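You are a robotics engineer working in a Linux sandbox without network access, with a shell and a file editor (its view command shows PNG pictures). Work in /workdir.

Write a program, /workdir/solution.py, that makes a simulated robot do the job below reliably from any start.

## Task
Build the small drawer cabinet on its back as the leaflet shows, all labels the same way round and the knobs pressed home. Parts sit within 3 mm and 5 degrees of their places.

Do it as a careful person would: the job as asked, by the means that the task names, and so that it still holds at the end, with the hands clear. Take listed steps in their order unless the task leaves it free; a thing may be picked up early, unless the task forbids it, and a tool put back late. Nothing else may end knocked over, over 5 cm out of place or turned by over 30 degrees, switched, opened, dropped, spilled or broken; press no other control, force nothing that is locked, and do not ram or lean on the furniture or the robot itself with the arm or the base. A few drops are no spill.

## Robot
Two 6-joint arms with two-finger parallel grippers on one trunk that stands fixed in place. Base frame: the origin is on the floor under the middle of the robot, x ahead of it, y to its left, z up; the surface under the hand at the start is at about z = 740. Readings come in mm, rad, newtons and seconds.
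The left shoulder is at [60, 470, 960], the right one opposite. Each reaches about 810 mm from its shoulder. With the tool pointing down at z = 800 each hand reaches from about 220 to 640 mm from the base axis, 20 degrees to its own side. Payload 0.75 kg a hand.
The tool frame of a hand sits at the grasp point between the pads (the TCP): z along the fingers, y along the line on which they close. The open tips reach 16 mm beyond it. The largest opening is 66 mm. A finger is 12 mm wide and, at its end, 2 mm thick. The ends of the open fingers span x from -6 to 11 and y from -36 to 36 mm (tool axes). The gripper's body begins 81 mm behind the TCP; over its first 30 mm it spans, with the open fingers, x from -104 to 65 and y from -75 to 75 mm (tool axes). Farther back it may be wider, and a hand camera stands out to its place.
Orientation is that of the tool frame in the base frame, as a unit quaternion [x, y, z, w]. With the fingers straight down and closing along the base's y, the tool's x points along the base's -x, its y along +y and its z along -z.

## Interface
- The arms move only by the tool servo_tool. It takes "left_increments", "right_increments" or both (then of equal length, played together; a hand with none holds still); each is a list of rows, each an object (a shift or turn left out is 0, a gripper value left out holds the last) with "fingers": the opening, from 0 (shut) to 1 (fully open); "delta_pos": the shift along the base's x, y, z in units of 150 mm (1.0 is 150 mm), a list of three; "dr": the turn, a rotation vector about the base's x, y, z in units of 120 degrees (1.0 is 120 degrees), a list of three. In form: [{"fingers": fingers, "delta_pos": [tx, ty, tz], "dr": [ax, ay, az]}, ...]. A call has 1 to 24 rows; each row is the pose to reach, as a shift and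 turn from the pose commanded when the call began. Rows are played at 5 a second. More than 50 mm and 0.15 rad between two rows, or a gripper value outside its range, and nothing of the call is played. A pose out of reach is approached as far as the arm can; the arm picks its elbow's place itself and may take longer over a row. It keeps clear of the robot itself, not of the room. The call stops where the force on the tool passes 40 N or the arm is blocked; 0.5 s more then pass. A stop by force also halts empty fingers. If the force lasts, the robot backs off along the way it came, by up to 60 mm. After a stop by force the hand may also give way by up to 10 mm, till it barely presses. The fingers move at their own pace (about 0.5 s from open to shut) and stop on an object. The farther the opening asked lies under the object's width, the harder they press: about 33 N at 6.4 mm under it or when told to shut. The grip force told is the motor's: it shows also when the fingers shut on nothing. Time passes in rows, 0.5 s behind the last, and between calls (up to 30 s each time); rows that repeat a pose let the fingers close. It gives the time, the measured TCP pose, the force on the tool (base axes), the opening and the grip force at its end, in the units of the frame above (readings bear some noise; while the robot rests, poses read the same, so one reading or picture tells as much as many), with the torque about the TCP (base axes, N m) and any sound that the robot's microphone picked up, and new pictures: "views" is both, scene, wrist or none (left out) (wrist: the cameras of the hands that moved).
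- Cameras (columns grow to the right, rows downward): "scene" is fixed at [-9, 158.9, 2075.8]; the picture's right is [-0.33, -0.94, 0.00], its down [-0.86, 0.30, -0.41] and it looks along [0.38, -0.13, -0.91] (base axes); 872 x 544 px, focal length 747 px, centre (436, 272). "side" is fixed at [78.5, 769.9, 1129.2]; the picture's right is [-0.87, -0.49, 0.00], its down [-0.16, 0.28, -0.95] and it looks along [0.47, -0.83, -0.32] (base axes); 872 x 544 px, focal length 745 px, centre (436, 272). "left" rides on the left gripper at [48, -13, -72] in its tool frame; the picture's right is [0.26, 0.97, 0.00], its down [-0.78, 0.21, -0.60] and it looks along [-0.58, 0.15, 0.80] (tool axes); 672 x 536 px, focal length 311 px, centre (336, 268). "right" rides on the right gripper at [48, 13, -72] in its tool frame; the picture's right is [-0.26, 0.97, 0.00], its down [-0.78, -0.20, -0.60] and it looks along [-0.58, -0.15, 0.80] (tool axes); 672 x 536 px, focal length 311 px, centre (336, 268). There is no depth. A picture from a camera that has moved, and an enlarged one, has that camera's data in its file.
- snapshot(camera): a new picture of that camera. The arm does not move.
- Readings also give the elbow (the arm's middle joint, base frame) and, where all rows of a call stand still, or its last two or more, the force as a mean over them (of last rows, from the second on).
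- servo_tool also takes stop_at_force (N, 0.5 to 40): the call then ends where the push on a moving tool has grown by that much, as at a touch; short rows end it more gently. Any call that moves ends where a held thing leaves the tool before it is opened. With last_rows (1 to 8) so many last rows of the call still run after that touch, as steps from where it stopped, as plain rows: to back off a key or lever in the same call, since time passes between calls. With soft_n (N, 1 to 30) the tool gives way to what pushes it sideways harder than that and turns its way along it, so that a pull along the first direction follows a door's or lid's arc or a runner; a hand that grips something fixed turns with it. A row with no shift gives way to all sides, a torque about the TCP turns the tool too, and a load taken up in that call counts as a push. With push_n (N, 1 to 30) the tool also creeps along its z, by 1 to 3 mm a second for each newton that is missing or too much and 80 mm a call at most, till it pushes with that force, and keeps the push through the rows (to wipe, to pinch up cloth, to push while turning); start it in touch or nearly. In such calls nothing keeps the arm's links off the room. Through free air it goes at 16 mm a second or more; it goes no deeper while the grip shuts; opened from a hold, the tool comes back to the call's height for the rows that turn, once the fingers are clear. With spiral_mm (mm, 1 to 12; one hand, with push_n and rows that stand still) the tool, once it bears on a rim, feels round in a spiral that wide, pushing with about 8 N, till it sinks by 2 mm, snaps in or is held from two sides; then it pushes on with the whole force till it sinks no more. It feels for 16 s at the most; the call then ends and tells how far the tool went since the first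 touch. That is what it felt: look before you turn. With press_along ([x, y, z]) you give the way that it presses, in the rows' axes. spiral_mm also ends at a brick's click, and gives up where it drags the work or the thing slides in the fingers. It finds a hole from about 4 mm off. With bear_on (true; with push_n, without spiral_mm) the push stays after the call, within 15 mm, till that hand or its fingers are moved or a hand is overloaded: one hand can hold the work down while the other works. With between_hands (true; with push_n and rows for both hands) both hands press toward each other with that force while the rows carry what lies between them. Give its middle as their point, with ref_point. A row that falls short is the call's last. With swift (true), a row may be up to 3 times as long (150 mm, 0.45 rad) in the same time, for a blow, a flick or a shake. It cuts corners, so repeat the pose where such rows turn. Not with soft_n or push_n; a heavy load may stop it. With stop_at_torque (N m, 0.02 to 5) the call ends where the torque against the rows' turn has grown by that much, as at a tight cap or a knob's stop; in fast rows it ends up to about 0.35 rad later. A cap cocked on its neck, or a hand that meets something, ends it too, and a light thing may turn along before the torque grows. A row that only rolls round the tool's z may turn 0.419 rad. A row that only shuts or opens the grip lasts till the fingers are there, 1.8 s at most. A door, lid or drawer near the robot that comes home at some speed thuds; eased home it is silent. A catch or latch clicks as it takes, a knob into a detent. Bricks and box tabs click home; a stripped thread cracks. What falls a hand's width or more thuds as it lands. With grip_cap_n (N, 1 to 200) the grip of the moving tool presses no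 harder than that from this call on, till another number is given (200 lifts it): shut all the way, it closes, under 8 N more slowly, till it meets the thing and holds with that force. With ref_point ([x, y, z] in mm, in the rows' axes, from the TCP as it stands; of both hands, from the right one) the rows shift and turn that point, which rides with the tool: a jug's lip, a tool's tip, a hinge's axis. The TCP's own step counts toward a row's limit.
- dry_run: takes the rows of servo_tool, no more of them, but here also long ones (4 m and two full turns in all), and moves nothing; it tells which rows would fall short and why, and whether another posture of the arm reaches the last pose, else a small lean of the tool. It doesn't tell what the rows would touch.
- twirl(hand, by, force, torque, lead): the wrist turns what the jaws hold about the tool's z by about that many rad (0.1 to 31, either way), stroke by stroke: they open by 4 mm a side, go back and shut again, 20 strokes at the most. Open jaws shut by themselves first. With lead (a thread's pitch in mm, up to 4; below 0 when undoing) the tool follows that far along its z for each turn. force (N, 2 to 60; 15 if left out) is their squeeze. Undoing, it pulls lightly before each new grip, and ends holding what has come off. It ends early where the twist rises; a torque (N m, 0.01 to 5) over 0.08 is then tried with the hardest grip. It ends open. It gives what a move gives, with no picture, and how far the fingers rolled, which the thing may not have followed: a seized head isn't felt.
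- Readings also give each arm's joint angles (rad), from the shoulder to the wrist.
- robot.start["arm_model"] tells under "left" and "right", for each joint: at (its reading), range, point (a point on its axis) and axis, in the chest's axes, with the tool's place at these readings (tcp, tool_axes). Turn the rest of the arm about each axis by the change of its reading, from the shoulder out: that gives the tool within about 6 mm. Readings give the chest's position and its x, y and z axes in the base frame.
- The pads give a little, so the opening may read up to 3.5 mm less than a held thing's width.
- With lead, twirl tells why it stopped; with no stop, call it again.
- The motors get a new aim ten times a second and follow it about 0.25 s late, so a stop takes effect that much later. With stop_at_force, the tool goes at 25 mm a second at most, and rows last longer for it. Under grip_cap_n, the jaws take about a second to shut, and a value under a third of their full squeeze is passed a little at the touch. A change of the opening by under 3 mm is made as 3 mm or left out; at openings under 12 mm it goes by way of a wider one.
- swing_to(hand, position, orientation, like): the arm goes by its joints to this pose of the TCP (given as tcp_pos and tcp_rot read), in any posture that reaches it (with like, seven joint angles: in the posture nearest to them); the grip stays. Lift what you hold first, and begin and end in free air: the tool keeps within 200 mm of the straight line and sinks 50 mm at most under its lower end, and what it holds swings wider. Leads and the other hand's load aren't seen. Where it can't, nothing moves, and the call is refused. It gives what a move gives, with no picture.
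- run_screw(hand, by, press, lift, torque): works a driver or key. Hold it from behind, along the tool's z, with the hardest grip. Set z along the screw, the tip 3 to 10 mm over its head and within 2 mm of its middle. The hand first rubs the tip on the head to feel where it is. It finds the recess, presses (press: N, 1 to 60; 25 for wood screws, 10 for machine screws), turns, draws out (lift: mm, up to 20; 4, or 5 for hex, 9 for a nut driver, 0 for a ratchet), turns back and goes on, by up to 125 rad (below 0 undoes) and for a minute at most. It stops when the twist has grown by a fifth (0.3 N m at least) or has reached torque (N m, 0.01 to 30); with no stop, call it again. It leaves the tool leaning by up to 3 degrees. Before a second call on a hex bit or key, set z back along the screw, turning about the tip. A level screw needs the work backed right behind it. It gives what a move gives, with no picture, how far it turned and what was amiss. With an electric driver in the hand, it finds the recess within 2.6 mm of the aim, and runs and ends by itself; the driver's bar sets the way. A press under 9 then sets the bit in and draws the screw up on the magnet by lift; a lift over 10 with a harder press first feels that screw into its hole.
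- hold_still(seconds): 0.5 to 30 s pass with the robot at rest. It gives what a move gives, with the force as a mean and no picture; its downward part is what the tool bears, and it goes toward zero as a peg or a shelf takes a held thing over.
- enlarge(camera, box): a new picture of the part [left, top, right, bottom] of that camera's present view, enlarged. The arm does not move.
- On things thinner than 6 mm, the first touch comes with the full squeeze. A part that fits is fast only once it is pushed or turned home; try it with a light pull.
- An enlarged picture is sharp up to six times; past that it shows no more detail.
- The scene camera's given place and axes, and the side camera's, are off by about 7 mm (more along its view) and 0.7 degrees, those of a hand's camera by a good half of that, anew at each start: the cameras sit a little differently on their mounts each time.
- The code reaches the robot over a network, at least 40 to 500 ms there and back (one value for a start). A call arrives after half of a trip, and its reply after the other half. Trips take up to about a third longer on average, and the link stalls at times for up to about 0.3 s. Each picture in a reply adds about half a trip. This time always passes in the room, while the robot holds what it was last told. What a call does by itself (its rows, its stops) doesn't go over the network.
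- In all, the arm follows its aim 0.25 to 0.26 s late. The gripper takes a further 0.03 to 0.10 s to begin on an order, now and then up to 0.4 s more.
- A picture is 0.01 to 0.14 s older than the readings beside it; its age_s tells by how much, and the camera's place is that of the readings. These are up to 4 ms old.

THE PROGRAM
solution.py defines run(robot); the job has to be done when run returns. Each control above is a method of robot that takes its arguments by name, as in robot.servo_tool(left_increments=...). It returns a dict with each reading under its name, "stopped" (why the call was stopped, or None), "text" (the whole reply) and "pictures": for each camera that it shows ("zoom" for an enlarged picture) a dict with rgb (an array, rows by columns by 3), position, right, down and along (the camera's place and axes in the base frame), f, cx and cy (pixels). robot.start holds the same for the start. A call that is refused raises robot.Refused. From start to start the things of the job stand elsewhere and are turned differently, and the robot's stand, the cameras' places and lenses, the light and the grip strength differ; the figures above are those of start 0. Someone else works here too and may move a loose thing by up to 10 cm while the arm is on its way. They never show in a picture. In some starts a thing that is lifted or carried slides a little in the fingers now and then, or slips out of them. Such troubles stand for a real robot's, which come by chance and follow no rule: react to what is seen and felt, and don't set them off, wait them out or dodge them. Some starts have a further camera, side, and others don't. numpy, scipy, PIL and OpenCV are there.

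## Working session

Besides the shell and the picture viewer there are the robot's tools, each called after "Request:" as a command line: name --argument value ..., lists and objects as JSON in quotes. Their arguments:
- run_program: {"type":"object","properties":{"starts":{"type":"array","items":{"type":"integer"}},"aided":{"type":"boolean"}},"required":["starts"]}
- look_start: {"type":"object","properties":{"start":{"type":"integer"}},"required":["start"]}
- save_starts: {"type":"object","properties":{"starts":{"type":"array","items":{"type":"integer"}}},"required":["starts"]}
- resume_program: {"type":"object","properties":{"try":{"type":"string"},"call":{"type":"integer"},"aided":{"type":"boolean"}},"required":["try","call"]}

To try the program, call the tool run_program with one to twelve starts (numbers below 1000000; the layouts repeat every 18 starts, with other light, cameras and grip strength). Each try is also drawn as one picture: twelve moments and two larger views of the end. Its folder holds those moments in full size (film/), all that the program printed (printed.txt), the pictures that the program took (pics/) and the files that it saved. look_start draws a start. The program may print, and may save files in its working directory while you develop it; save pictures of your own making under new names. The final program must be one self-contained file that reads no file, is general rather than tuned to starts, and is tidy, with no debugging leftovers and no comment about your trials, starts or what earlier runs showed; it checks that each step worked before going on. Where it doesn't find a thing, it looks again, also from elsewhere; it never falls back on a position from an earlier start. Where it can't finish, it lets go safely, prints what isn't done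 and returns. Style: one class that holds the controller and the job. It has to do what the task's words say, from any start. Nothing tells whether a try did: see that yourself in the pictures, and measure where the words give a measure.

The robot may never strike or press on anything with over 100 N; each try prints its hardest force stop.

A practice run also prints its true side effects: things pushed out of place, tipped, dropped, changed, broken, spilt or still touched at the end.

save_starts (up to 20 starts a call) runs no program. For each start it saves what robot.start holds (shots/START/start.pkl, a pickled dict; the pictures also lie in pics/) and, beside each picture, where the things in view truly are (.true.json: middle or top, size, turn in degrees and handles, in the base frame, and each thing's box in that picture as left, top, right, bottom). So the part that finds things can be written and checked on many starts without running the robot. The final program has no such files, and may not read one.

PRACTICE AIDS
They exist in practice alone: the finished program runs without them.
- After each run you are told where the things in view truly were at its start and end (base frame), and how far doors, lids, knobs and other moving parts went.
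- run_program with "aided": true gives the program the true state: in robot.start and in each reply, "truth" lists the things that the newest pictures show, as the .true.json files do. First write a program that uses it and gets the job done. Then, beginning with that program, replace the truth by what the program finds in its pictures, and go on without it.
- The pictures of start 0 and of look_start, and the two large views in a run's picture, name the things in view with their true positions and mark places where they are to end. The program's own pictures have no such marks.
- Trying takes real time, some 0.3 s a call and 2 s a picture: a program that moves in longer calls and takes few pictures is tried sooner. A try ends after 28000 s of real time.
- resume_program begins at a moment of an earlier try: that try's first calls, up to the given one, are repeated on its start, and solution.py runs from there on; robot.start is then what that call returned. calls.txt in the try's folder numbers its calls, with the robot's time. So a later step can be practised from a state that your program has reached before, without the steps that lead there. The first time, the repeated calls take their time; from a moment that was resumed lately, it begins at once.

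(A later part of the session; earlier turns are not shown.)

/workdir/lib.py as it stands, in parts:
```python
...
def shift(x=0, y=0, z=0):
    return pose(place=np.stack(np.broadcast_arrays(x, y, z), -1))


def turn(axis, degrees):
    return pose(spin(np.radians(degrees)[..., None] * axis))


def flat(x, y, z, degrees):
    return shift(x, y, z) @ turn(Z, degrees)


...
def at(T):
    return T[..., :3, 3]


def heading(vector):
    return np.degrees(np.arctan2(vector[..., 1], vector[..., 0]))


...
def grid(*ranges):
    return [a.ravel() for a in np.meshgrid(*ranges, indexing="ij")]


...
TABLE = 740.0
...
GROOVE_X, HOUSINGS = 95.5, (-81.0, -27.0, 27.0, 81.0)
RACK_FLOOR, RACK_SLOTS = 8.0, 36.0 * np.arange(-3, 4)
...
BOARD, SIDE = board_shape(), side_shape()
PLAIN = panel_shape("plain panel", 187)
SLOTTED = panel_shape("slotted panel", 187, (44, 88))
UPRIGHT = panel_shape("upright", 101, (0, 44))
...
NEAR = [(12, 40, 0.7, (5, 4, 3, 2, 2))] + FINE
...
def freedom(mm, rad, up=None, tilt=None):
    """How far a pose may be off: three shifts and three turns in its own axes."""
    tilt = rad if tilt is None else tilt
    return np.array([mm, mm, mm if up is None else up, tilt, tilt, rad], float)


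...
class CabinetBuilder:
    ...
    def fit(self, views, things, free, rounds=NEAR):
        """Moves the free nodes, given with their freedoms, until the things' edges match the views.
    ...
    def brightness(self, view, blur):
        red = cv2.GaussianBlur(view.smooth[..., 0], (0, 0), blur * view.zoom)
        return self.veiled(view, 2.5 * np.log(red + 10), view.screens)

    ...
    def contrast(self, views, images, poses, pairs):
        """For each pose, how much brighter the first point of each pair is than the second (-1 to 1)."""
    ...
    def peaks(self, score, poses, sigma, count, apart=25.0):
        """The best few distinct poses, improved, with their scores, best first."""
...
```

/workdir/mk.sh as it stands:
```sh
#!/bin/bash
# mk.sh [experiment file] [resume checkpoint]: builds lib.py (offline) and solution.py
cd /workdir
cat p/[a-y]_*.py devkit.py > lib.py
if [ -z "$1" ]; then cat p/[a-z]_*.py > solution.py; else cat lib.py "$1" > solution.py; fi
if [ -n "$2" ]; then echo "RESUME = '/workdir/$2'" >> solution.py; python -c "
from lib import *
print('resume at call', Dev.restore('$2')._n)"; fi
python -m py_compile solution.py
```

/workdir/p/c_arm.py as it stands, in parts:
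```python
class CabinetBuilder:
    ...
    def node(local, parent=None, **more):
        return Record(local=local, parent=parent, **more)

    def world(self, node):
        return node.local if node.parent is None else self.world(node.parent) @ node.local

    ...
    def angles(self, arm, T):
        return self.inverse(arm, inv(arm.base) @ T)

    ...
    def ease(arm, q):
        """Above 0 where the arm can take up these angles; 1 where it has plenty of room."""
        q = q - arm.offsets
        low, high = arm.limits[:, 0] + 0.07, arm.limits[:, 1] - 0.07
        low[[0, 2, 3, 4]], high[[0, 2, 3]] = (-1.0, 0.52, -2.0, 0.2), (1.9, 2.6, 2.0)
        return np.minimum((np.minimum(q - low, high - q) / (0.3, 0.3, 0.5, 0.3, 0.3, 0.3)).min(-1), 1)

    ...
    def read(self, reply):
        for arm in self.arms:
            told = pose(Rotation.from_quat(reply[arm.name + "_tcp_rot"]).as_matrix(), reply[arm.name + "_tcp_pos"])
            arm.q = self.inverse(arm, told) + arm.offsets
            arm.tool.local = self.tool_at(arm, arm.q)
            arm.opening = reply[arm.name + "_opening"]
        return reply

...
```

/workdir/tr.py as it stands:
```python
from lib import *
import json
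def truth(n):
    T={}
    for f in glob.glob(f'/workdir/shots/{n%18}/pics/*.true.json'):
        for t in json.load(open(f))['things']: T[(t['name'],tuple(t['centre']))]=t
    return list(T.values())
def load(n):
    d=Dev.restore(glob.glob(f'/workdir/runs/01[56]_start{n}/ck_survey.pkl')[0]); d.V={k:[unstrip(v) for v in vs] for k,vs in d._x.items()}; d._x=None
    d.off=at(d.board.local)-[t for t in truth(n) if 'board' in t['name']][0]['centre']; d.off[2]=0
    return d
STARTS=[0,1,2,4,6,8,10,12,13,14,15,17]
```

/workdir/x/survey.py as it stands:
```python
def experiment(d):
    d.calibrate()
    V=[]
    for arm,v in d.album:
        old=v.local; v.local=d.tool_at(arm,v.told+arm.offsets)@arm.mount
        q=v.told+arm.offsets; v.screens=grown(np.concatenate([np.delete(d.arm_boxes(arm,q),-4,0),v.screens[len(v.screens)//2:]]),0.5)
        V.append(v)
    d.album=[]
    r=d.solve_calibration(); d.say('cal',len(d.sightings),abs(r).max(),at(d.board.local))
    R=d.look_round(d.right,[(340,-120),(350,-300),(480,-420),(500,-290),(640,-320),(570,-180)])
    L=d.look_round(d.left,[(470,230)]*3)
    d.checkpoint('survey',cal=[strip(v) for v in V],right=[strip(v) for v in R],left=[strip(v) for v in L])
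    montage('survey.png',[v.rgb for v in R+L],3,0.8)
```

View /workdir/v/leaf.png

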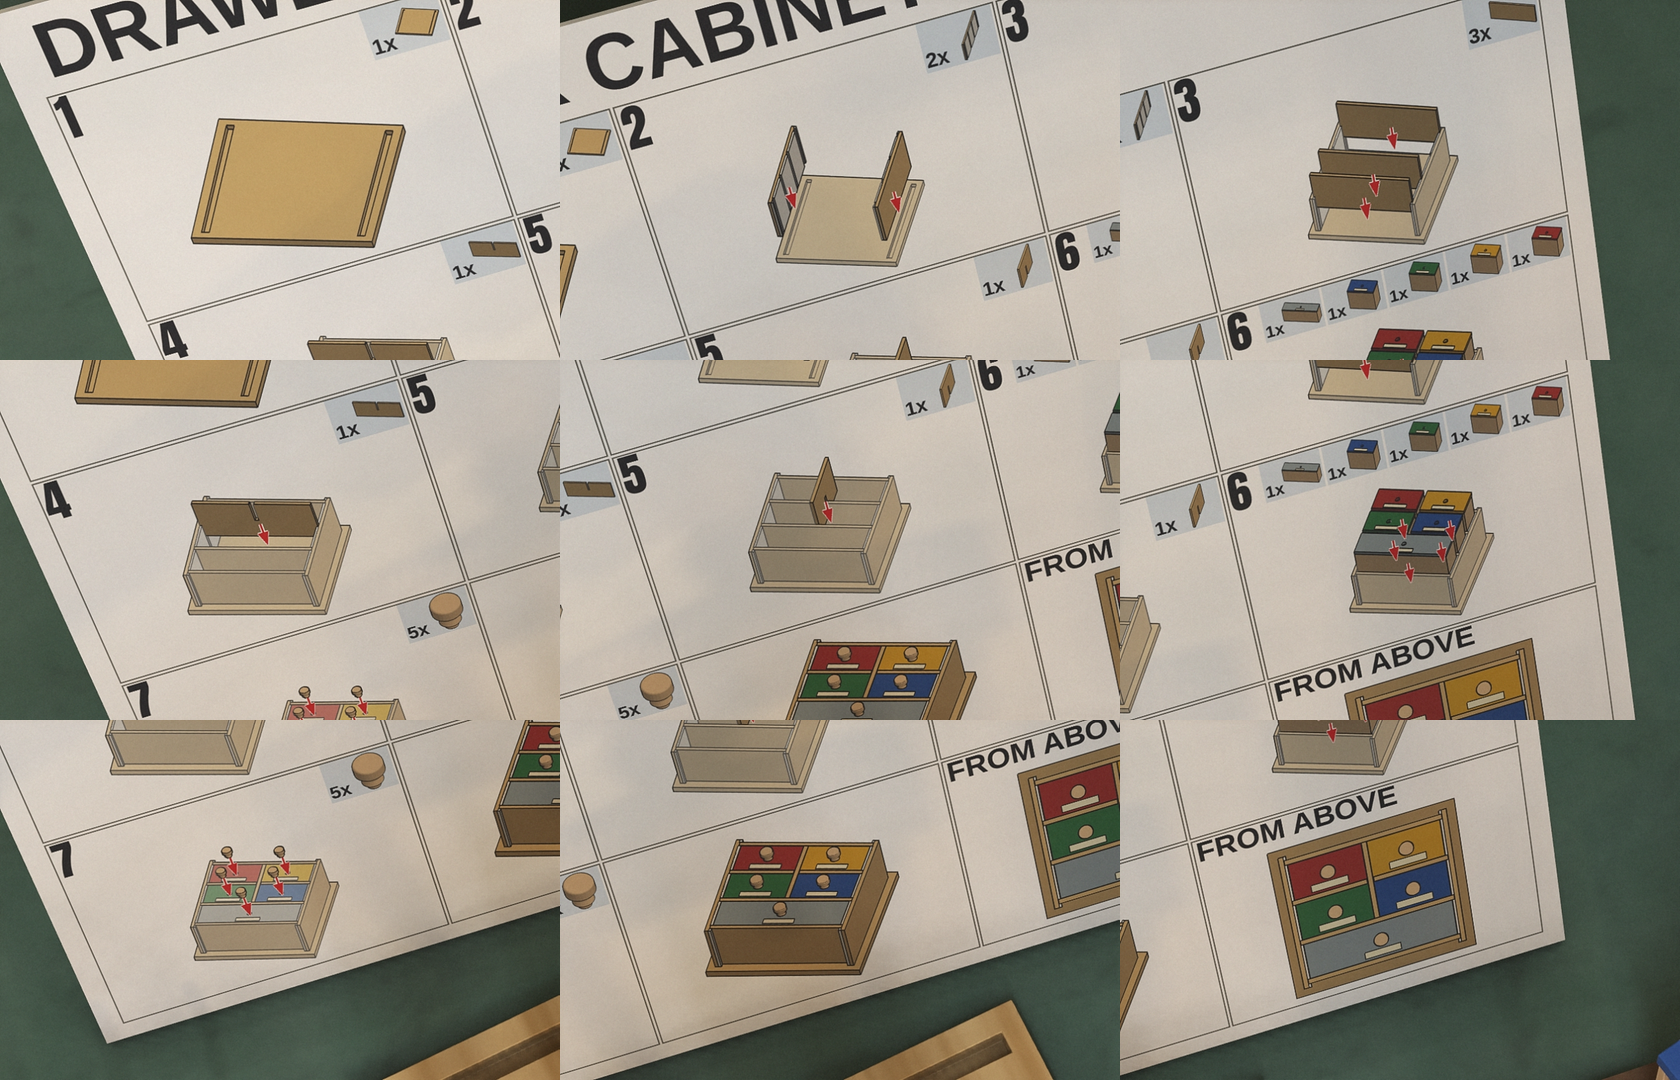

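```bash
cd /workdir && python -c "
from tr import *
for n in range(18):
    T=truth(n)
    s=f'{n}: '
    for t in T:
        nm=t['name']
        if 'drawer' in nm or ('knob' in nm and t['tilt']): s+=f\"{nm[:3]} {np.round(t['centre']).astype(int).tolist()} y{t['yaw']:.0f}\"+(f\" t{t['tilt']}\" if t['tilt'] else '')+'; '
    k=[t for t in T if 'slotted' in t['name']][0]
    print(s.replace(', ',','),'slotted',k['centre'][:2],k['yaw'])
"
```

```text
0: red [551,-303,796] y-1; yel [431,-216,796] y179; gre [429,-301,796] y-1; blu [553,-218,796] y-1; wid [540,-413,796] y173; woo [328,-68,748] y19 t73;  slotted [470.0, 239.0] 0.0
1: red [493,-405,796] y-4; yel [378,-311,796] y176; gre [372,-396,796] y-4; blu [509,-315,796] y80; wid [426,-485,796] y-4;  slotted [430.0, 140.0] -6.0
2: red [635,-341,792] y-159 t11; yel [424,-260,796] y-180; gre [424,-345,796] y0; blu [546,-260,796] y0; wid [485,-430,796] y0; woo [302,-236,752] y161 t114;  slotted [467.0, 190.0] -5.0
3: red [496,-295,796] y0; yel [356,-193,796] y-100; gre [374,-295,796] y0; blu [513,-227,796] y179; wid [439,-411,796] y137;  slotted [435.0, 241.0] 3.0
4: red [649,-315,791] y23 t9; yel [377,-175,796] y-5; gre [409,-270,796] y-103; blu [550,-213,796] y-2; wid [528,-402,796] y-103; woo [301,-187,748] y-171 t74;  slotted [470.0, 239.0] 0.0
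5: red [496,-295,796] y0; yel [374,-210,796] y180; gre [340,-293,796] y-82; blu [496,-210,796] y0; wid [435,-380,796] y0; woo [370,-161,753] y76 t115; woo [291,-123,748] y65 t73;  slotted [434.0, 235.0] -5.0
6: red [636,-191,784] y-91; yel [426,-181,796] y34; gre [443,-310,796] y-166; blu [546,-210,796] y0; wid [579,-396,796] y-176;  slotted [492.0, 238.0] 2.0
7: red [578,-304,796] y16; yel [405,-208,796] y-104; gre [395,-354,796] y-80; blu [546,-210,796] y0; wid [540,-399,796] y-16; woo [326,-72,748] y-141 t73;  slotted [490.0, 237.0] -6.0
8: red [546,-295,796] y0; yel [384,-122,775] y-140 t90; gre [424,-295,796] y0; blu [546,-210,796] y0; wid [466,-408,796] y-144; woo [611,-135,748] y9 t73; woo [295,-173,749] y167 t90;  slotted [470.0, 239.0] 0.0
9: red [635,-284,792] y-18 t11; yel [398,-170,796] y1; gre [407,-397,796] y31; blu [546,-210,796] y0; wid [562,-398,796] y-8;  slotted [497.0, 241.0] 8.0
10: red [596,-360,796] y-2; yel [521,-176,771] y153 t83; gre [474,-356,796] y-2; blu [599,-275,796] y-2; wid [531,-443,796] y-2;  slotted [520.0, 189.0] 0.0
11: red [593,-309,796] y-6; yel [481,-212,796] y174; gre [472,-296,796] y-6; blu [602,-224,796] y-6; wid [524,-387,796] y-6;  slotted [516.0, 239.0] 1.0
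12: red [708,-381,784] y-107; yel [493,-220,796] y73; gre [493,-345,796] y-106; blu [604,-267,796] y0; wid [544,-438,796] y0;  slotted [520.0, 189.0] 0.0
13: red [665,-344,763] y-88 t89; yel [378,-95,763] y-180 t90; gre [424,-295,796] y0; blu [545,-248,796] y17; wid [485,-380,796] y0;  slotted [487.0, 240.0] -1.0
14: red [691,-333,763] y134 t90; yel [427,-266,796] y-178; gre [430,-351,796] y2; blu [560,-273,796] y108; wid [473,-437,796] y15;  slotted [498.0, 190.0] -1.0
15: red [546,-295,796] y0; yel [436,-195,796] y68; gre [424,-295,796] y0; blu [546,-210,796] y0; wid [503,-409,796] y161; woo [301,-303,753] y175 t114;  slotted [469.0, 239.0] 1.0
16: red [581,-311,792] y-179 t13; yel [374,-210,796] y180; gre [431,-297,796] y-44; blu [496,-210,796] y0; wid [435,-380,796] y0;  slotted [420.0, 239.0] 0.0
17: red [656,-313,790] y-172 t10; yel [437,-210,796] y175; gre [430,-294,796] y-5; blu [559,-219,796] y-5; wid [484,-384,796] y-5;  slotted [475.0, 240.0] 9.0
```

```bash
cd /workdir && mkdir -p t && cat > t/rack.py <<'EOF'
import sys; sys.path.insert(0,'/workdir')
from tr import *
def search_rack(self, views):
    pairs = [((x, y, 98), (x, y + s * 11, 98)) for x in (-80, -60, -40, -20, 20, 40, 60, 80) for y in RACK_SLOTS for s in (-1, 1)]
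    pairs += [((s * 83, y, 98), (s * 103, y, 98)) for y in RACK_SLOTS for s in (-1, 1)] * 2
    pairs, images = np.array(pairs, float), [self.brightness(v, 2.0) for v in views]
    x, y, angle = grid(range(330, 620, 12), range(80, 420, 5), range(-40, 41, 4))
    return self.peaks(lambda poses: self.contrast(views, images, poses, pairs), flat(x, y, TABLE, angle), freedom(4, 0.03, 4, 0.001), 3)
for n in STARTS:
    d=load(n); t0=time.process_time()
    views=d.V['left'][:2]
    f=search_rack(d,views)
    T=truth(n); c=[t for t in T if 'slotted' in t['name']][0]; tc=at(flat(*c['centre'],c['yaw'])@shift(y=36))+d.off
    print(n,tc[:2],c['yaw'],[(at(T).round(0).tolist(),round(heading(T[:3,0])),round(s,2)) for T,s in f],round(time.process_time()-t0,1))
EOF
./mk.sh x/survey.py && OMP_NUM_THREADS=1 python t/rack.py
```

```text
0 [470.15 276.22] 0.0 [([463.0, 275.0, 739.0], 0, np.float64(0.77)), ([465.0, 239.0, 738.0], -1, np.float64(0.69)), ([463.0, 311.0, 740.0], 0, np.float64(0.65))] 0.5
1 [432.06 179.73] -6.0 [([438.0, 176.0, 738.0], -5, np.float64(0.6)), ([442.0, 211.0, 737.0], -5, np.float64(0.58)), ([446.0, 245.0, 732.0], -5, np.float64(0.53))] 0.4
2 [468.52 226.41] -5.0 [([465.0, 227.0, 742.0], -5, np.float64(0.79)), ([463.0, 191.0, 740.0], -4, np.float64(0.73)), ([463.0, 263.0, 741.0], -4, np.float64(0.72))] 0.4
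4 [469.82 277.2 ] 0.0 [([464.0, 277.0, 736.0], 0, np.float64(0.79)), ([464.0, 240.0, 737.0], 1, np.float64(0.71)), ([463.0, 312.0, 735.0], 1, np.float64(0.69))] 0.4
6 [486.15 275.92] 2.0 [([477.0, 277.0, 739.0], 2, np.float64(0.77)), ([478.0, 241.0, 739.0], 2, np.float64(0.68)), ([474.0, 311.0, 739.0], 4, np.float64(0.65))] 0.4
8 [470.03 277.47] 0.0 [([461.0, 277.0, 739.0], 1, np.float64(0.77)), ([461.0, 241.0, 740.0], 1, np.float64(0.67)), ([467.0, 313.0, 742.0], 0, np.float64(0.62))] 0.4
10 [522.93 218.43] 0.0 [([524.0, 216.0, 740.0], -1, np.float64(0.68)), ([524.0, 252.0, 740.0], -1, np.float64(0.67)), ([526.0, 288.0, 739.0], -2, np.float64(0.58))] 0.4
12 [512.8  226.65] 0.0 [([512.0, 226.0, 740.0], 0, np.float64(0.77)), ([504.0, 193.0, 743.0], 0, np.float64(0.7)), ([511.0, 263.0, 741.0], -1, np.float64(0.69))] 0.4
13 [487.62 271.36] -1.0 [([495.0, 270.0, 734.0], -2, np.float64(0.6)), ([497.0, 235.0, 738.0], -2, np.float64(0.52)), ([495.0, 198.0, 738.0], -3, np.float64(0.45))] 0.4
14 [492.44 228.63] -1.0 [([485.0, 227.0, 737.0], -2, np.float64(0.7)), ([486.0, 265.0, 741.0], -1, np.float64(0.64)), ([484.0, 194.0, 743.0], -1, np.float64(0.63))] 0.4
15 [466.28 275.35] 1.0 [([459.0, 274.0, 738.0], 1, np.float64(0.79)), ([459.0, 238.0, 737.0], 2, np.float64(0.71)), ([459.0, 309.0, 739.0], 1, np.float64(0.67))] 0.4
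17 [466.88 273.84] 9.0 [([464.0, 272.0, 737.0], 8, np.float64(0.77)), ([456.0, 307.0, 741.0], 9, np.float64(0.67)), ([442.0, 271.0, 742.0], 10, np.float64(0.64))] 0.4
```

```bash
cd /workdir && cat >> t/rack.py <<'EOF'
EOF
python - <<'EOF'
s=open('/workdir/t/rack.py').read()
s=s[:s.index('for n in STARTS')]+'''
KINDS=[(PLAIN,0),(SLOTTED,0),(UPRIGHT,0),(SIDE,0),(SIDE,180)]
def ident(self, views, T):
    rack=self.node(T)
    slots=[self.node(shift(y=y,z=RACK_FLOOR),rack,shape=PLAIN) for y in RACK_SLOTS]
    self.fit(views,slots,[(rack,freedom(8,.02,3,.005))]+[(v,freedom(1,.003)) for v in views[1:]])
    keep=self.things
    S=np.zeros((7,5)); 
    for k,slot in enumerate(slots):
        self.things=keep+[s for s in slots if s is not slot]
        for j,(shape,a) in enumerate(KINDS):
            t=self.node(slot.local@turn(Z,a),rack,shape=shape)
            self.fit(views,[t],[(t,np.array([3,.7,.7,.01,.002,.005]))],NEAR)
            S[k,j]=t.shown*(2*t.match-1)
    self.things=keep
    return rack,S
for n in STARTS:
    d=load(n); t0=time.process_time()
    views=d.V['left'][:2]
    f=search_rack(d,views)
    T=truth(n); c=[t for t in T if 'slotted' in t['name']][0]; tc=at(flat(*c['centre'],c['yaw'])@shift(y=36))+d.off
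    print(n,tc[:2],c['yaw'])
    for T,s in f[:2]:
        rack,S=ident(d,views,T)
        print('  ',at(rack.local),S.argmax(1),S.max(1).round(0),S.max(1).sum(),(np.sort(S,1)[:,-1]-np.sort(S,1)[:,-2]).round(0),round(time.process_time()-t0,1))
'''
open('/workdir/t/rack.py','w').write(s)
EOF
OMP_NUM_THREADS=1 python t/rack.py
```

```text
0 [470.15 276.22] 0.0
   [468.87 275.78 739.18] [0 3 1 1 2 3 0] [407. 758. 440. 461. 360. 397. 281.] 3104.0 [ 81. 461.  41.  16. 347. 223.  53.] 1.6
   [468.86 239.76 739.04] [2 0 3 1 1 2 3] [-195.  409.  770.  444.  461.  360.  394.] 2643.0 [ 33.  81. 471.  45.  14. 348. 213.] 2.7
1 [432.06 179.73] -6.0
   [429.7  178.2  739.21] [0 3 1 0 2 3 3] [ 84. 166. 255. 280. 320. 591. 574.] 2270.0 [ 47.  86.  74.  93. 310. 311. 103.] 1.2
   [432.87 213.61 738.95] [3 1 0 2 3 3 0] [ 173.  255.  280.  318.  594.  580. -404.] 1796.0 [ 89.  72.  93. 307. 324. 109.  36.] 2.2
2 [468.52 226.41] -5.0
   [467.04 226.68 739.73] [0 3 1 0 2 4 0] [269. 663. 496. 498. 360. 779. 291.] 3356.0 [ 21. 391.  58.  46. 462. 254.  44.] 1.5
   [464.34 189.39 737.9 ] [2 0 3 1 0 2 4] [-38. 272. 669. 490. 494. 376. 944.] 3207.0 [ 51.  21. 391.  50.  46. 478. 339.] 2.6
4 [469.82 277.2 ] 0.0
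   [469.2  276.8  738.99] [0 3 1 0 2 3 0] [381. 664. 458. 482. 360. 262. 287.] 2894.0 [ 86. 302.  20.  36. 314. 184.  72.] 1.7
   [469.24 240.78 738.97] [2 0 3 1 0 2 3] [-193.  381.  658.  460.  482.  360.  260.] 2408.0 [ 53.  86. 294.  22.  36. 314. 218.] 2.8
6 [486.15 275.92] 2.0
   [485.06 276.21 739.79] [0 3 1 1 2 3 0] [402. 834. 448. 468. 423. 337. 268.] 3180.0 [ 94. 432.  36.   8. 311. 148.  46.] 1.6
   [483.26 239.94 739.49] [2 0 3 1 1 2 3] [-159.  256.  571.  360.  348.  414.  237.] 2027.0 [116.  90. 237.   2.   8. 293. 109.] 2.7
8 [470.03 277.47] 0.0
   [468.38 277.04 740.16] [0 3 1 0 2 3 0] [409. 694. 454. 400. 249. 304. 300.] 2810.0 [100. 444.  50.  71. 305. 345.  98.] 1.5
   [466.96 241.1  740.16] [2 0 3 1 0 2 3] [-140.  373.  652.  426.  409.  247.  212.] 2179.0 [ 39.  95. 410.  22.  68. 302. 256.] 2.6
10 [522.93 218.43] 0.0
   [526.9  216.03 740.63] [0 3 1 0 2 3 0] [149. 426. 436. 376. 278. 750. 321.] 2736.0 [  0. 198.  24.  36. 434. 336.  19.] 1.5
   [527.4  251.87 740.73] [3 1 0 2 3 0 2] [ 433.  436.  380.  278.  748.  321. -248.] 2348.0 [210.  24.  30. 430. 350.  19.  37.] 2.6
12 [512.8  226.65] 0.0
   [513.41 225.88 738.11] [0 3 1 0 2 3 0] [272. 548. 483. 380. 290. 809. 263.] 3045.0 [  6. 254.  20.  30. 460. 375.  36.] 1.4
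   [510.46 192.61 740.88] [2 0 3 1 0 2 3] [ -49.  256.  504.  434.  346.  254. 1014.] 2759.0 [124.   4. 256.  20.  34. 480. 510.] 2.5
13 [487.62 271.36] -1.0
   [490.89 272.15 740.96] [0 3 1 0 2 3 0] [358. 770. 371. 408. 330. 203. 262.] 2702.0 [ 63. 517.  22.  22. 322. 247.  49.] 1.5
   [489.89 236.17 740.79] [4 0 3 1 0 2 3] [-18. 362. 769. 371. 408. 332. 193.] 2417.0 [ 86.  67. 506.  23.  26. 325. 205.] 2.5
14 [492.44 228.63] -1.0
   [490.43 228.12 738.79] [1 3 1 0 2 3 0] [163. 514. 519. 442. 308. 487. 317.] 2750.0 [  2. 311.  56.  60. 474. 130.  44.] 1.4
   [490.72 263.79 739.04] [3 1 0 2 3 0 2] [ 509.  560.  444.  306.  446.  311. -343.] 2233.0 [299.  48.  62. 466.  74.  48.  20.] 2.5
15 [466.28 275.35] 1.0
   [464.   274.89 740.04] [0 3 1 0 2 3 0] [407. 769. 408. 444. 260. 362. 330.] 2980.0 [ 71. 439.  37.  41. 323. 303.  75.] 1.5
   [465.11 238.82 739.84] [2 0 3 1 0 2 3] [-199.  405.  765.  412.  451.  260.  358.] 2452.0 [ 69.  65. 433.  41.  45. 322. 292.] 2.7
17 [466.88 273.84] 9.0
   [467.75 273.51 739.6 ] [0 3 1 0 2 3 0] [365. 682. 422. 344. 280. 345. 288.] 2726.0 [ 84. 394.  40.  56. 215. 190.  65.] 1.6
   [460.3  308.63 739.98] [3 1 0 2 3 0 3] [ 667.  424.  340.  274.  346.  261. -180.] 2132.0 [380.  42.  46. 212. 192.  63. 172.] 2.7
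```

```bash
cd /workdir && python - <<'EOF'
s=open('/workdir/t/rack.py').read()
s=s[:s.index('KINDS=')]+'''
MARKS={id(PLAIN):[((0,0,88),(0,0,88))],id(SLOTTED):[((s*7,y,88),(s*1.5,y,88)) for s in (-1,1) for y in (-1,1)],
id(UPRIGHT):[((s*45,0,88),(s*x,0,88)) for s in (-1,1) for x in (56,65,75,85)],
id(SIDE):[((x+s*5.6,3,96),(x+s*1,3,96)) for x in HOUSINGS for s in (-1,1)]}
KINDS=[(PLAIN,0),(SLOTTED,0),(UPRIGHT,0),(SIDE,0),(SIDE,180)]
def ident(self, views, T):
    rack=self.node(T)
    slots=[self.node(shift(y=y,z=RACK_FLOOR),rack,shape=PLAIN) for y in RACK_SLOTS]
    self.fit(views,slots,[(rack,freedom(8,.02,3,.005))]+[(v,freedom(1,.003)) for v in views[1:]])
    images=[self.brightness(v,0.3) for v in views]
    keep=self.things
    S=np.zeros((7,5)); M=S.copy()
    for k,slot in enumerate(slots):
        self.things=keep+[s for s in slots if s is not slot]
        for j,(shape,a) in enumerate(KINDS):
            t=self.node(slot.local@turn(Z,a),rack,shape=shape)
            self.fit(views,[t],[(t,np.array([3,.7,.7,.01,.002,.005]))],NEAR)
            S[k,j]=self.contrast(views,images,self.world(t)[None],np.array(MARKS[id(shape)],float))[0]; M[k,j]=t.match
    self.things=keep
    return rack,S,M
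for n in STARTS:
    d=load(n); t0=time.process_time()
    views=d.V['left'][:2]
    f=search_rack(d,views)
    for T,s in f[:2]:
        rack,S,M=ident(d,views,T)
        W=S+2*M
        print(n,W.argmax(1),M.max(1),(np.sort(W,1)[:,-1]-np.sort(W,1)[:,-2]).round(2),S[2,1].round(2),S[[0,3,6],1].round(2),S[[1,5],3:].ravel())
'''
open('/workdir/t/rack.py','w').write(s)
EOF
OMP_NUM_THREADS=1 python t/rack.py
```

```text
0 [0 3 1 0 2 3 0] [0.95 0.91 0.88 0.94 0.91 0.92 0.8 ] [0.28 1.13 0.77 0.08 1.37 1.3  0.19] 0.79 [ 0.01 -0.   -0.  ] [ 0.91 -0.    0.65  0.  ]
0 [2 0 3 1 0 2 3] [0.19 0.95 0.92 0.88 0.95 0.91 0.92] [0.02 0.3  1.15 0.77 0.09 1.38 1.28] 0.04 [0.07 0.79 0.02] [0.   0.03 0.03 0.02]
1 [0 3 1 0 2 3 0] [1.   0.93 0.96 0.99 0.86 0.85 1.  ] [0.75 0.33 0.97 0.48 1.58 0.93 0.03] 1.0 [ 0.   -0.01  0.  ] [0.25 0.   0.87 0.  ]
1 [3 1 0 2 3 0 3] [0.94 0.96 0.99 0.86 0.85 1.   0.01] [0.33 0.93 0.48 1.57 0.94 0.03 0.03] -0.01 [-0.  0.  0.] [-0.01  0.02  0.   -0.09]
2 [0 3 1 0 2 3 0] [0.96 0.91 0.9  0.95 0.91 0.98 0.82] [0.18 1.12 1.01 0.17 1.87 1.04 0.18] 1.0 [ 0.   -0.   -0.01] [ 0.93  0.    1.   -0.  ]
2 [2 0 3 1 0 2 3] [0.29 0.96 0.91 0.9  0.95 0.93 0.99] [0.08 0.18 1.2  0.99 0.17 1.84 1.06] 0.02 [0.   0.99 0.01] [ 0.04 -0.14  0.23  0.02]
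4 [0 3 1 0 2 3 0] [0.95 0.81 0.9  0.94 0.91 0.8  0.83] [0.3  0.94 0.85 0.16 1.48 1.01 0.24] 0.91 [ 0.02 -0.01 -0.  ] [ 0.93 -0.01  0.61 -0.  ]
4 [4 0 3 1 0 2 3] [0.15 0.95 0.81 0.9  0.94 0.91 0.79] [0.01 0.3  0.93 0.86 0.16 1.48 1.11] 0.01 [0.   0.91 0.  ] [ 0.   -0.02 -0.02 -0.05]
6 [0 3 1 0 2 3 0] [0.98 0.89 0.87 0.92 1.   0.92 0.84] [0.35 1.07 0.96 0.09 1.11 0.83 0.19] 0.98 [-0.   -0.01  0.01] [ 0.98 -0.01  0.5  -0.  ]
6 [1 0 3 1 0 2 3] [0.17 0.8  0.79 0.82 0.81 0.98 0.79] [0.15 0.28 0.27 0.68 0.05 1.09 0.37] -0.01 [ 0.12  0.75 -0.01] [ 0.02 -0.12  0.02  0.15]
8 [0 3 1 0 2 3 0] [0.96 0.83 0.93 0.94 0.79 0.9  0.91] [0.35 1.2  0.95 0.29 1.46 1.53 0.39] 1.0 [ 0.   -0.02 -0.01] [ 0.98  0.01  0.69 -0.  ]
8 [1 0 3 1 0 2 3] [0.16 0.92 0.81 0.93 0.95 0.79 0.78] [0.04 0.33 1.16 0.81 0.29 1.46 1.3 ] 0.0 [ 0.    0.91 -0.  ] [-0.   -0.04 -0.   -0.04]
10 [0 3 1 0 2 3 0] [0.87 0.85 0.96 0.84 0.82 0.85 0.81] [0.   0.4  0.71 0.12 1.85 0.9  0.1 ] 0.78 [0.   0.01 0.  ] [ 0.43  0.01  0.86 -0.03]
10 [3 1 0 2 3 0 3] [0.84 0.96 0.84 0.82 0.85 0.81 0.  ] [0.45 0.71 0.11 1.83 0.92 0.1  0.  ] 0.01 [ 0. -0.  0.] [-0.03 -0.01  0.02 -0.01]
12 [0 3 1 0 2 3 0] [0.95 0.84 0.96 0.84 0.83 0.98 0.78] [0.05 0.75 0.8  0.11 1.84 1.04 0.12] 0.87 [0.   0.01 0.01] [0.76 0.01 0.89 0.01]
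12 [3 0 3 1 0 2 3] [0.13 0.92 0.81 0.96 0.81 0.79 0.97] [0.   0.05 0.85 0.67 0.12 1.82 0.86] -0.0 [ 0.    0.75 -0.  ] [-0.01 -0.01  0.11  0.1 ]
13 [0 3 1 0 2 3 0] [0.93 0.89 0.9  0.96 0.89 0.75 0.93] [0.26 0.97 0.6  0.18 1.25 1.21 0.28] 0.68 [ 0. -0.  0.] [ 0.67 -0.    0.61 -0.01]
13 [4 0 3 1 0 2 3] [0.45 0.94 0.89 0.9  0.96 0.89 0.74] [0.45 0.27 0.96 0.6  0.19 1.2  1.13] -0.0 [0.   0.68 0.  ] [-0.04  0.06  0.01  0.08]
14 [1 3 1 0 2 3 0] [0.86 0.87 0.96 0.9  0.85 0.98 0.85] [0.01 0.63 0.77 0.17 1.91 1.1  0.16] 0.78 [0.   0.01 0.01] [ 0.46 -0.01  0.95 -0.01]
14 [3 1 0 2 3 0 4] [0.87 0.96 0.9  0.85 0.98 0.84 0.  ] [0.66 0.76 0.18 1.9  1.11 0.17 0.03] 0.0 [0.   0.   0.01] [ 0.01 -0.06 -0.   -0.1 ]
15 [0 3 1 0 2 3 0] [0.95 0.89 0.85 0.95 0.89 0.94 0.94] [0.28 1.15 0.97 0.2  1.82 1.5  0.32] 1.0 [-0.   -0.01 -0.  ] [1.   0.   0.75 0.  ]
15 [2 0 3 1 0 2 3] [0.13 0.95 0.89 0.85 0.95 0.89 0.94] [0.19 0.27 1.15 0.97 0.21 1.83 1.47] -0.01 [-0.11  1.   -0.02] [-0.    0.11 -0.04 -0.03]
17 [0 3 1 0 2 3 0] [0.95 0.89 0.84 0.81 0.82 0.86 0.89] [0.33 1.08 0.92 0.16 1.27 1.07 0.28] 0.94 [ 0.   -0.   -0.01] [ 0.92 -0.    0.72 -0.01]
17 [3 1 0 2 3 0 3] [0.88 0.84 0.81 0.81 0.86 0.88 0.23] [1.04 0.92 0.14 1.26 1.27 0.28 0.28] -0.0 [ 0.    0.01 -0.01] [-0.01 -0.14  0.   -0.01]
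```

```bash
cd /workdir
cat > t/reach.py <<'EOF'
import sys; sys.path.insert(0,'/workdir')
from tr import *
d=load(0)
for a in d.arms: a.offsets=np.zeros(6); a.base=np.eye(4)
def grips(H,xs,tilts):
    x,t,f=grid(xs,tilts,(0,180))
    return shift(x,0,H-12)@turn(Y,t)@turn(Z,f)@turn(X,180)@shift(z=-12)
def best(arm,B,place,G,ups):
    T=(B[:,None,None]@place@shift(z=np.array(ups))[None,:,None])@G[None,None]
    return d.ease(arm,d.angles(arm,T)).min(1).max(1)
x,y,a=grid(range(300,421,20),range(-100,61,20),range(0,360,15))
B=flat(x,y,TABLE,a)
for tl,xo in ((30,30),(35,40),(20,20)):
    Gp=grips(88,(-xo,0,xo),(-tl,0,tl)); Gs=grips(96,(-xo,0,xo),(-tl,0,tl)); Gd=grips(88,(0,),(-tl,0,tl)); Gw=grips(88,(-xo,0,xo),(-tl,0,tl))
    def carc(arm): return np.array([best(arm,B,flat(s*95.5,0,4,s*90),Gs,(0,30)) for s in (-1,1)]+[best(arm,B,shift(0,h,12),Gp,(0,105)) for h in HOUSINGS]+[best(arm,B,flat(0,27,12,90),Gp,(0,105))])
    L=carc(d.left); R=carc(d.right)
    D=np.array([best(d.right,B,shift(0,-54,12),Gw,(10,105))]+[best(d.right,B,shift(u,v,12),Gd,(10,105)) for u in (-47,47) for v in (0,54)])
    for name,E in (('left carcass',L.min(0)),('right drawers',D.min(0)),('L carcass+R drawers',np.minimum(L.min(0),D.min(0))),('right all',np.minimum(R.min(0),D.min(0)))):
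        print(tl,xo,name); print(E.reshape(7,9,24).max(2).round(1))
    if tl==30: print(a[:24][np.minimum(L.min(0),D.min(0)).reshape(7,9,24).argmax(2)])
EOF
OMP_NUM_THREADS=1 python t/reach.py | head -80
```

```text
30 30 left carcass
[[-0.6 -0.6 -0.   0.5  0.9  1.   1.   1.   1. ]
 [-0.6 -0.6 -0.2  0.5  0.9  1.   1.   1.   1. ]
 [-0.6 -0.6 -0.5  0.4  0.8  1.   1.   1.   1. ]
 [-0.6 -0.6 -0.6  0.2  0.5  0.8  1.   1.   1. ]
 [-0.6 -0.6 -0.6 -0.6  0.1  0.5  0.7  0.9  1. ]
 [-0.6 -0.6 -0.6 -0.6 -0.6  0.   0.4  0.7  1. ]
 [-0.6 -0.6 -0.6 -0.6 -0.6 -0.6  0.1  0.6  0.9]]
30 30 right drawers
[[ 1.   1.   1.   1.   1.   1.   1.   1.   1. ]
 [ 1.   1.   1.   1.   1.   1.   1.   1.   0.9]
 [ 1.   1.   1.   1.   1.   1.   1.   1.   0.8]
 [ 1.   1.   1.   1.   1.   1.   1.   0.9  0.7]
 [ 1.   1.   1.   1.   1.   1.   1.   0.8  0.5]
 [ 1.   1.   1.   1.   1.   1.   0.9  0.6  0.2]
 [ 1.   1.   1.   1.   1.   0.9  0.7  0.4 -0.2]]
30 30 L carcass+R drawers
[[-0.6 -0.6 -0.   0.5  0.9  1.   1.   1.   1. ]
 [-0.6 -0.6 -0.2  0.5  0.9  1.   1.   1.   0.9]
 [-0.6 -0.6 -0.5  0.4  0.8  1.   1.   1.   0.8]
 [-0.6 -0.6 -0.6  0.2  0.5  0.7  0.9  0.9  0.7]
 [-0.6 -0.6 -0.6 -0.6  0.1  0.4  0.7  0.8  0.4]
 [-0.6 -0.6 -0.6 -0.6 -0.6 -0.1  0.3  0.6  0.1]
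 [-0.6 -0.6 -0.6 -0.6 -0.6 -0.6  0.1  0.2 -0.6]]
30 30 right all
[[ 1.   1.   1.   1.   1.   1.   0.9  0.6 -0. ]
 [ 1.   1.   1.   1.   1.   1.   0.9  0.5 -0.2]
 [ 1.   1.   1.   1.   1.   1.   0.8  0.4 -0.5]
 [ 1.   1.   1.   1.   1.   0.8  0.5  0.2 -0.6]
 [ 1.   1.   1.   0.9  0.7  0.5  0.1 -0.6 -0.6]
 [ 1.   1.   1.   0.7  0.4  0.  -0.6 -0.6 -0.6]
 [ 1.   1.   0.9  0.6  0.1 -0.6 -0.6 -0.6 -0.6]]
[[  0   0  75  75 255 255  60  75  90]
 [  0   0  75  75 255  75  75  90  90]
 [  0   0  75  75  75  75  75  90 240]
 [  0   0   0 165  75  75  75  90  75]
 [  0   0   0   0 165  75  75  75  75]
 [  0   0   0   0   0  75  75  75  75]
 [  0   0   0   0   0   0  90  75  75]]
35 40 left carcass
[[-0.6 -0.6  0.3  0.7  1.   1.   1.   1.   1. ]
 [-0.6 -0.6  0.3  0.7  1.   1.   1.   1.   1. ]
 [-0.6 -0.6  0.2  0.6  0.9  1.   1.   1.   1. ]
 [-0.6 -0.6  0.   0.5  0.8  1.   1.   1.   1. ]
 [-0.6 -0.6 -0.6  0.1  0.5  0.7  0.9  1.   1. ]
 [-0.6 -0.6 -0.6 -0.6 -0.   0.4  0.6  0.9  1. ]
 [-0.6 -0.6 -0.6 -0.6 -0.6 -0.3  0.4  0.8  1. ]]
35 40 right drawers
[[1.  1.  1.  1.  1.  1.  1.  1.  1. ]
 [1.  1.  1.  1.  1.  1.  1.  1.  1. ]
 [1.  1.  1.  1.  1.  1.  1.  1.  1. ]
 [1.  1.  1.  1.  1.  1.  1.  1.  0.8]
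 [1.  1.  1.  1.  1.  1.  1.  0.9 0.7]
 [1.  1.  1.  1.  1.  1.  1.  0.8 0.6]
 [1.  1.  1.  1.  1.  1.  0.8 0.7 0.4]]
35 40 L carcass+R drawers
[[-0.6 -0.6  0.3  0.7  0.7  0.6  0.9  1.   1. ]
 [-0.6 -0.6  0.3  0.7  0.6  0.7  0.9  1.   1. ]
 [-0.6 -0.6  0.2  0.6  0.8  0.9  0.8  1.   0.9]
 [-0.6 -0.6  0.   0.5  0.8  0.9  0.9  1.   0.8]
 [-0.6 -0.6 -0.6  0.1  0.4  0.7  0.7  0.9  0.6]
 [-0.6 -0.6 -0.6 -0.6 -0.   0.3  0.6  0.7  0.6]
 [-0.6 -0.6 -0.6 -0.6 -0.6 -0.3  0.4  0.5  0.3]]
35 40 right all
[[ 1.   1.   1.   1.   1.   1.   1.   0.8  0.3]
 [ 1.   1.   1.   1.   1.   1.   1.   0.7  0.3]
 [ 1.   1.   1.   1.   1.   1.   0.9  0.6  0.2]
 [ 1.   1.   1.   1.   1.   1.   0.8  0.5  0. ]
 [ 1.   1.   1.   1.   0.9  0.7  0.5  0.1 -0.6]
 [ 1.   1.   1.   0.9  0.6  0.4 -0.  -0.6 -0.6]
 [ 1.   1.   1.   0.8  0.4 -0.3 -0.6 -0.6 -0.6]]
20 20 left carcass
[[-0.6 -0.6 -0.6 -0.1  0.5  0.9  1.   1.   1. ]
 [-0.6 -0.6 -0.6 -0.4  0.4  0.8  1.   1.   1. ]
 [-0.6 -0.6 -0.6 -0.6  0.1  0.6  0.9  1.   1. ]
 [-0.6 -0.6 -0.6 -0.6 -0.3  0.3  0.6  0.9  1. ]
 [-0.6 -0.6 -0.6 -0.6 -0.6 -0.3  0.3  0.6  0.9]
 [-0.6 -0.6 -0.6 -0.6 -0.6 -0.6 -0.4  0.3  0.7]
 [-0.6 -0.6 -0.6 -0.6 -0.6 -0.6 -0.6  0.   0.5]]
20 20 right drawers
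```

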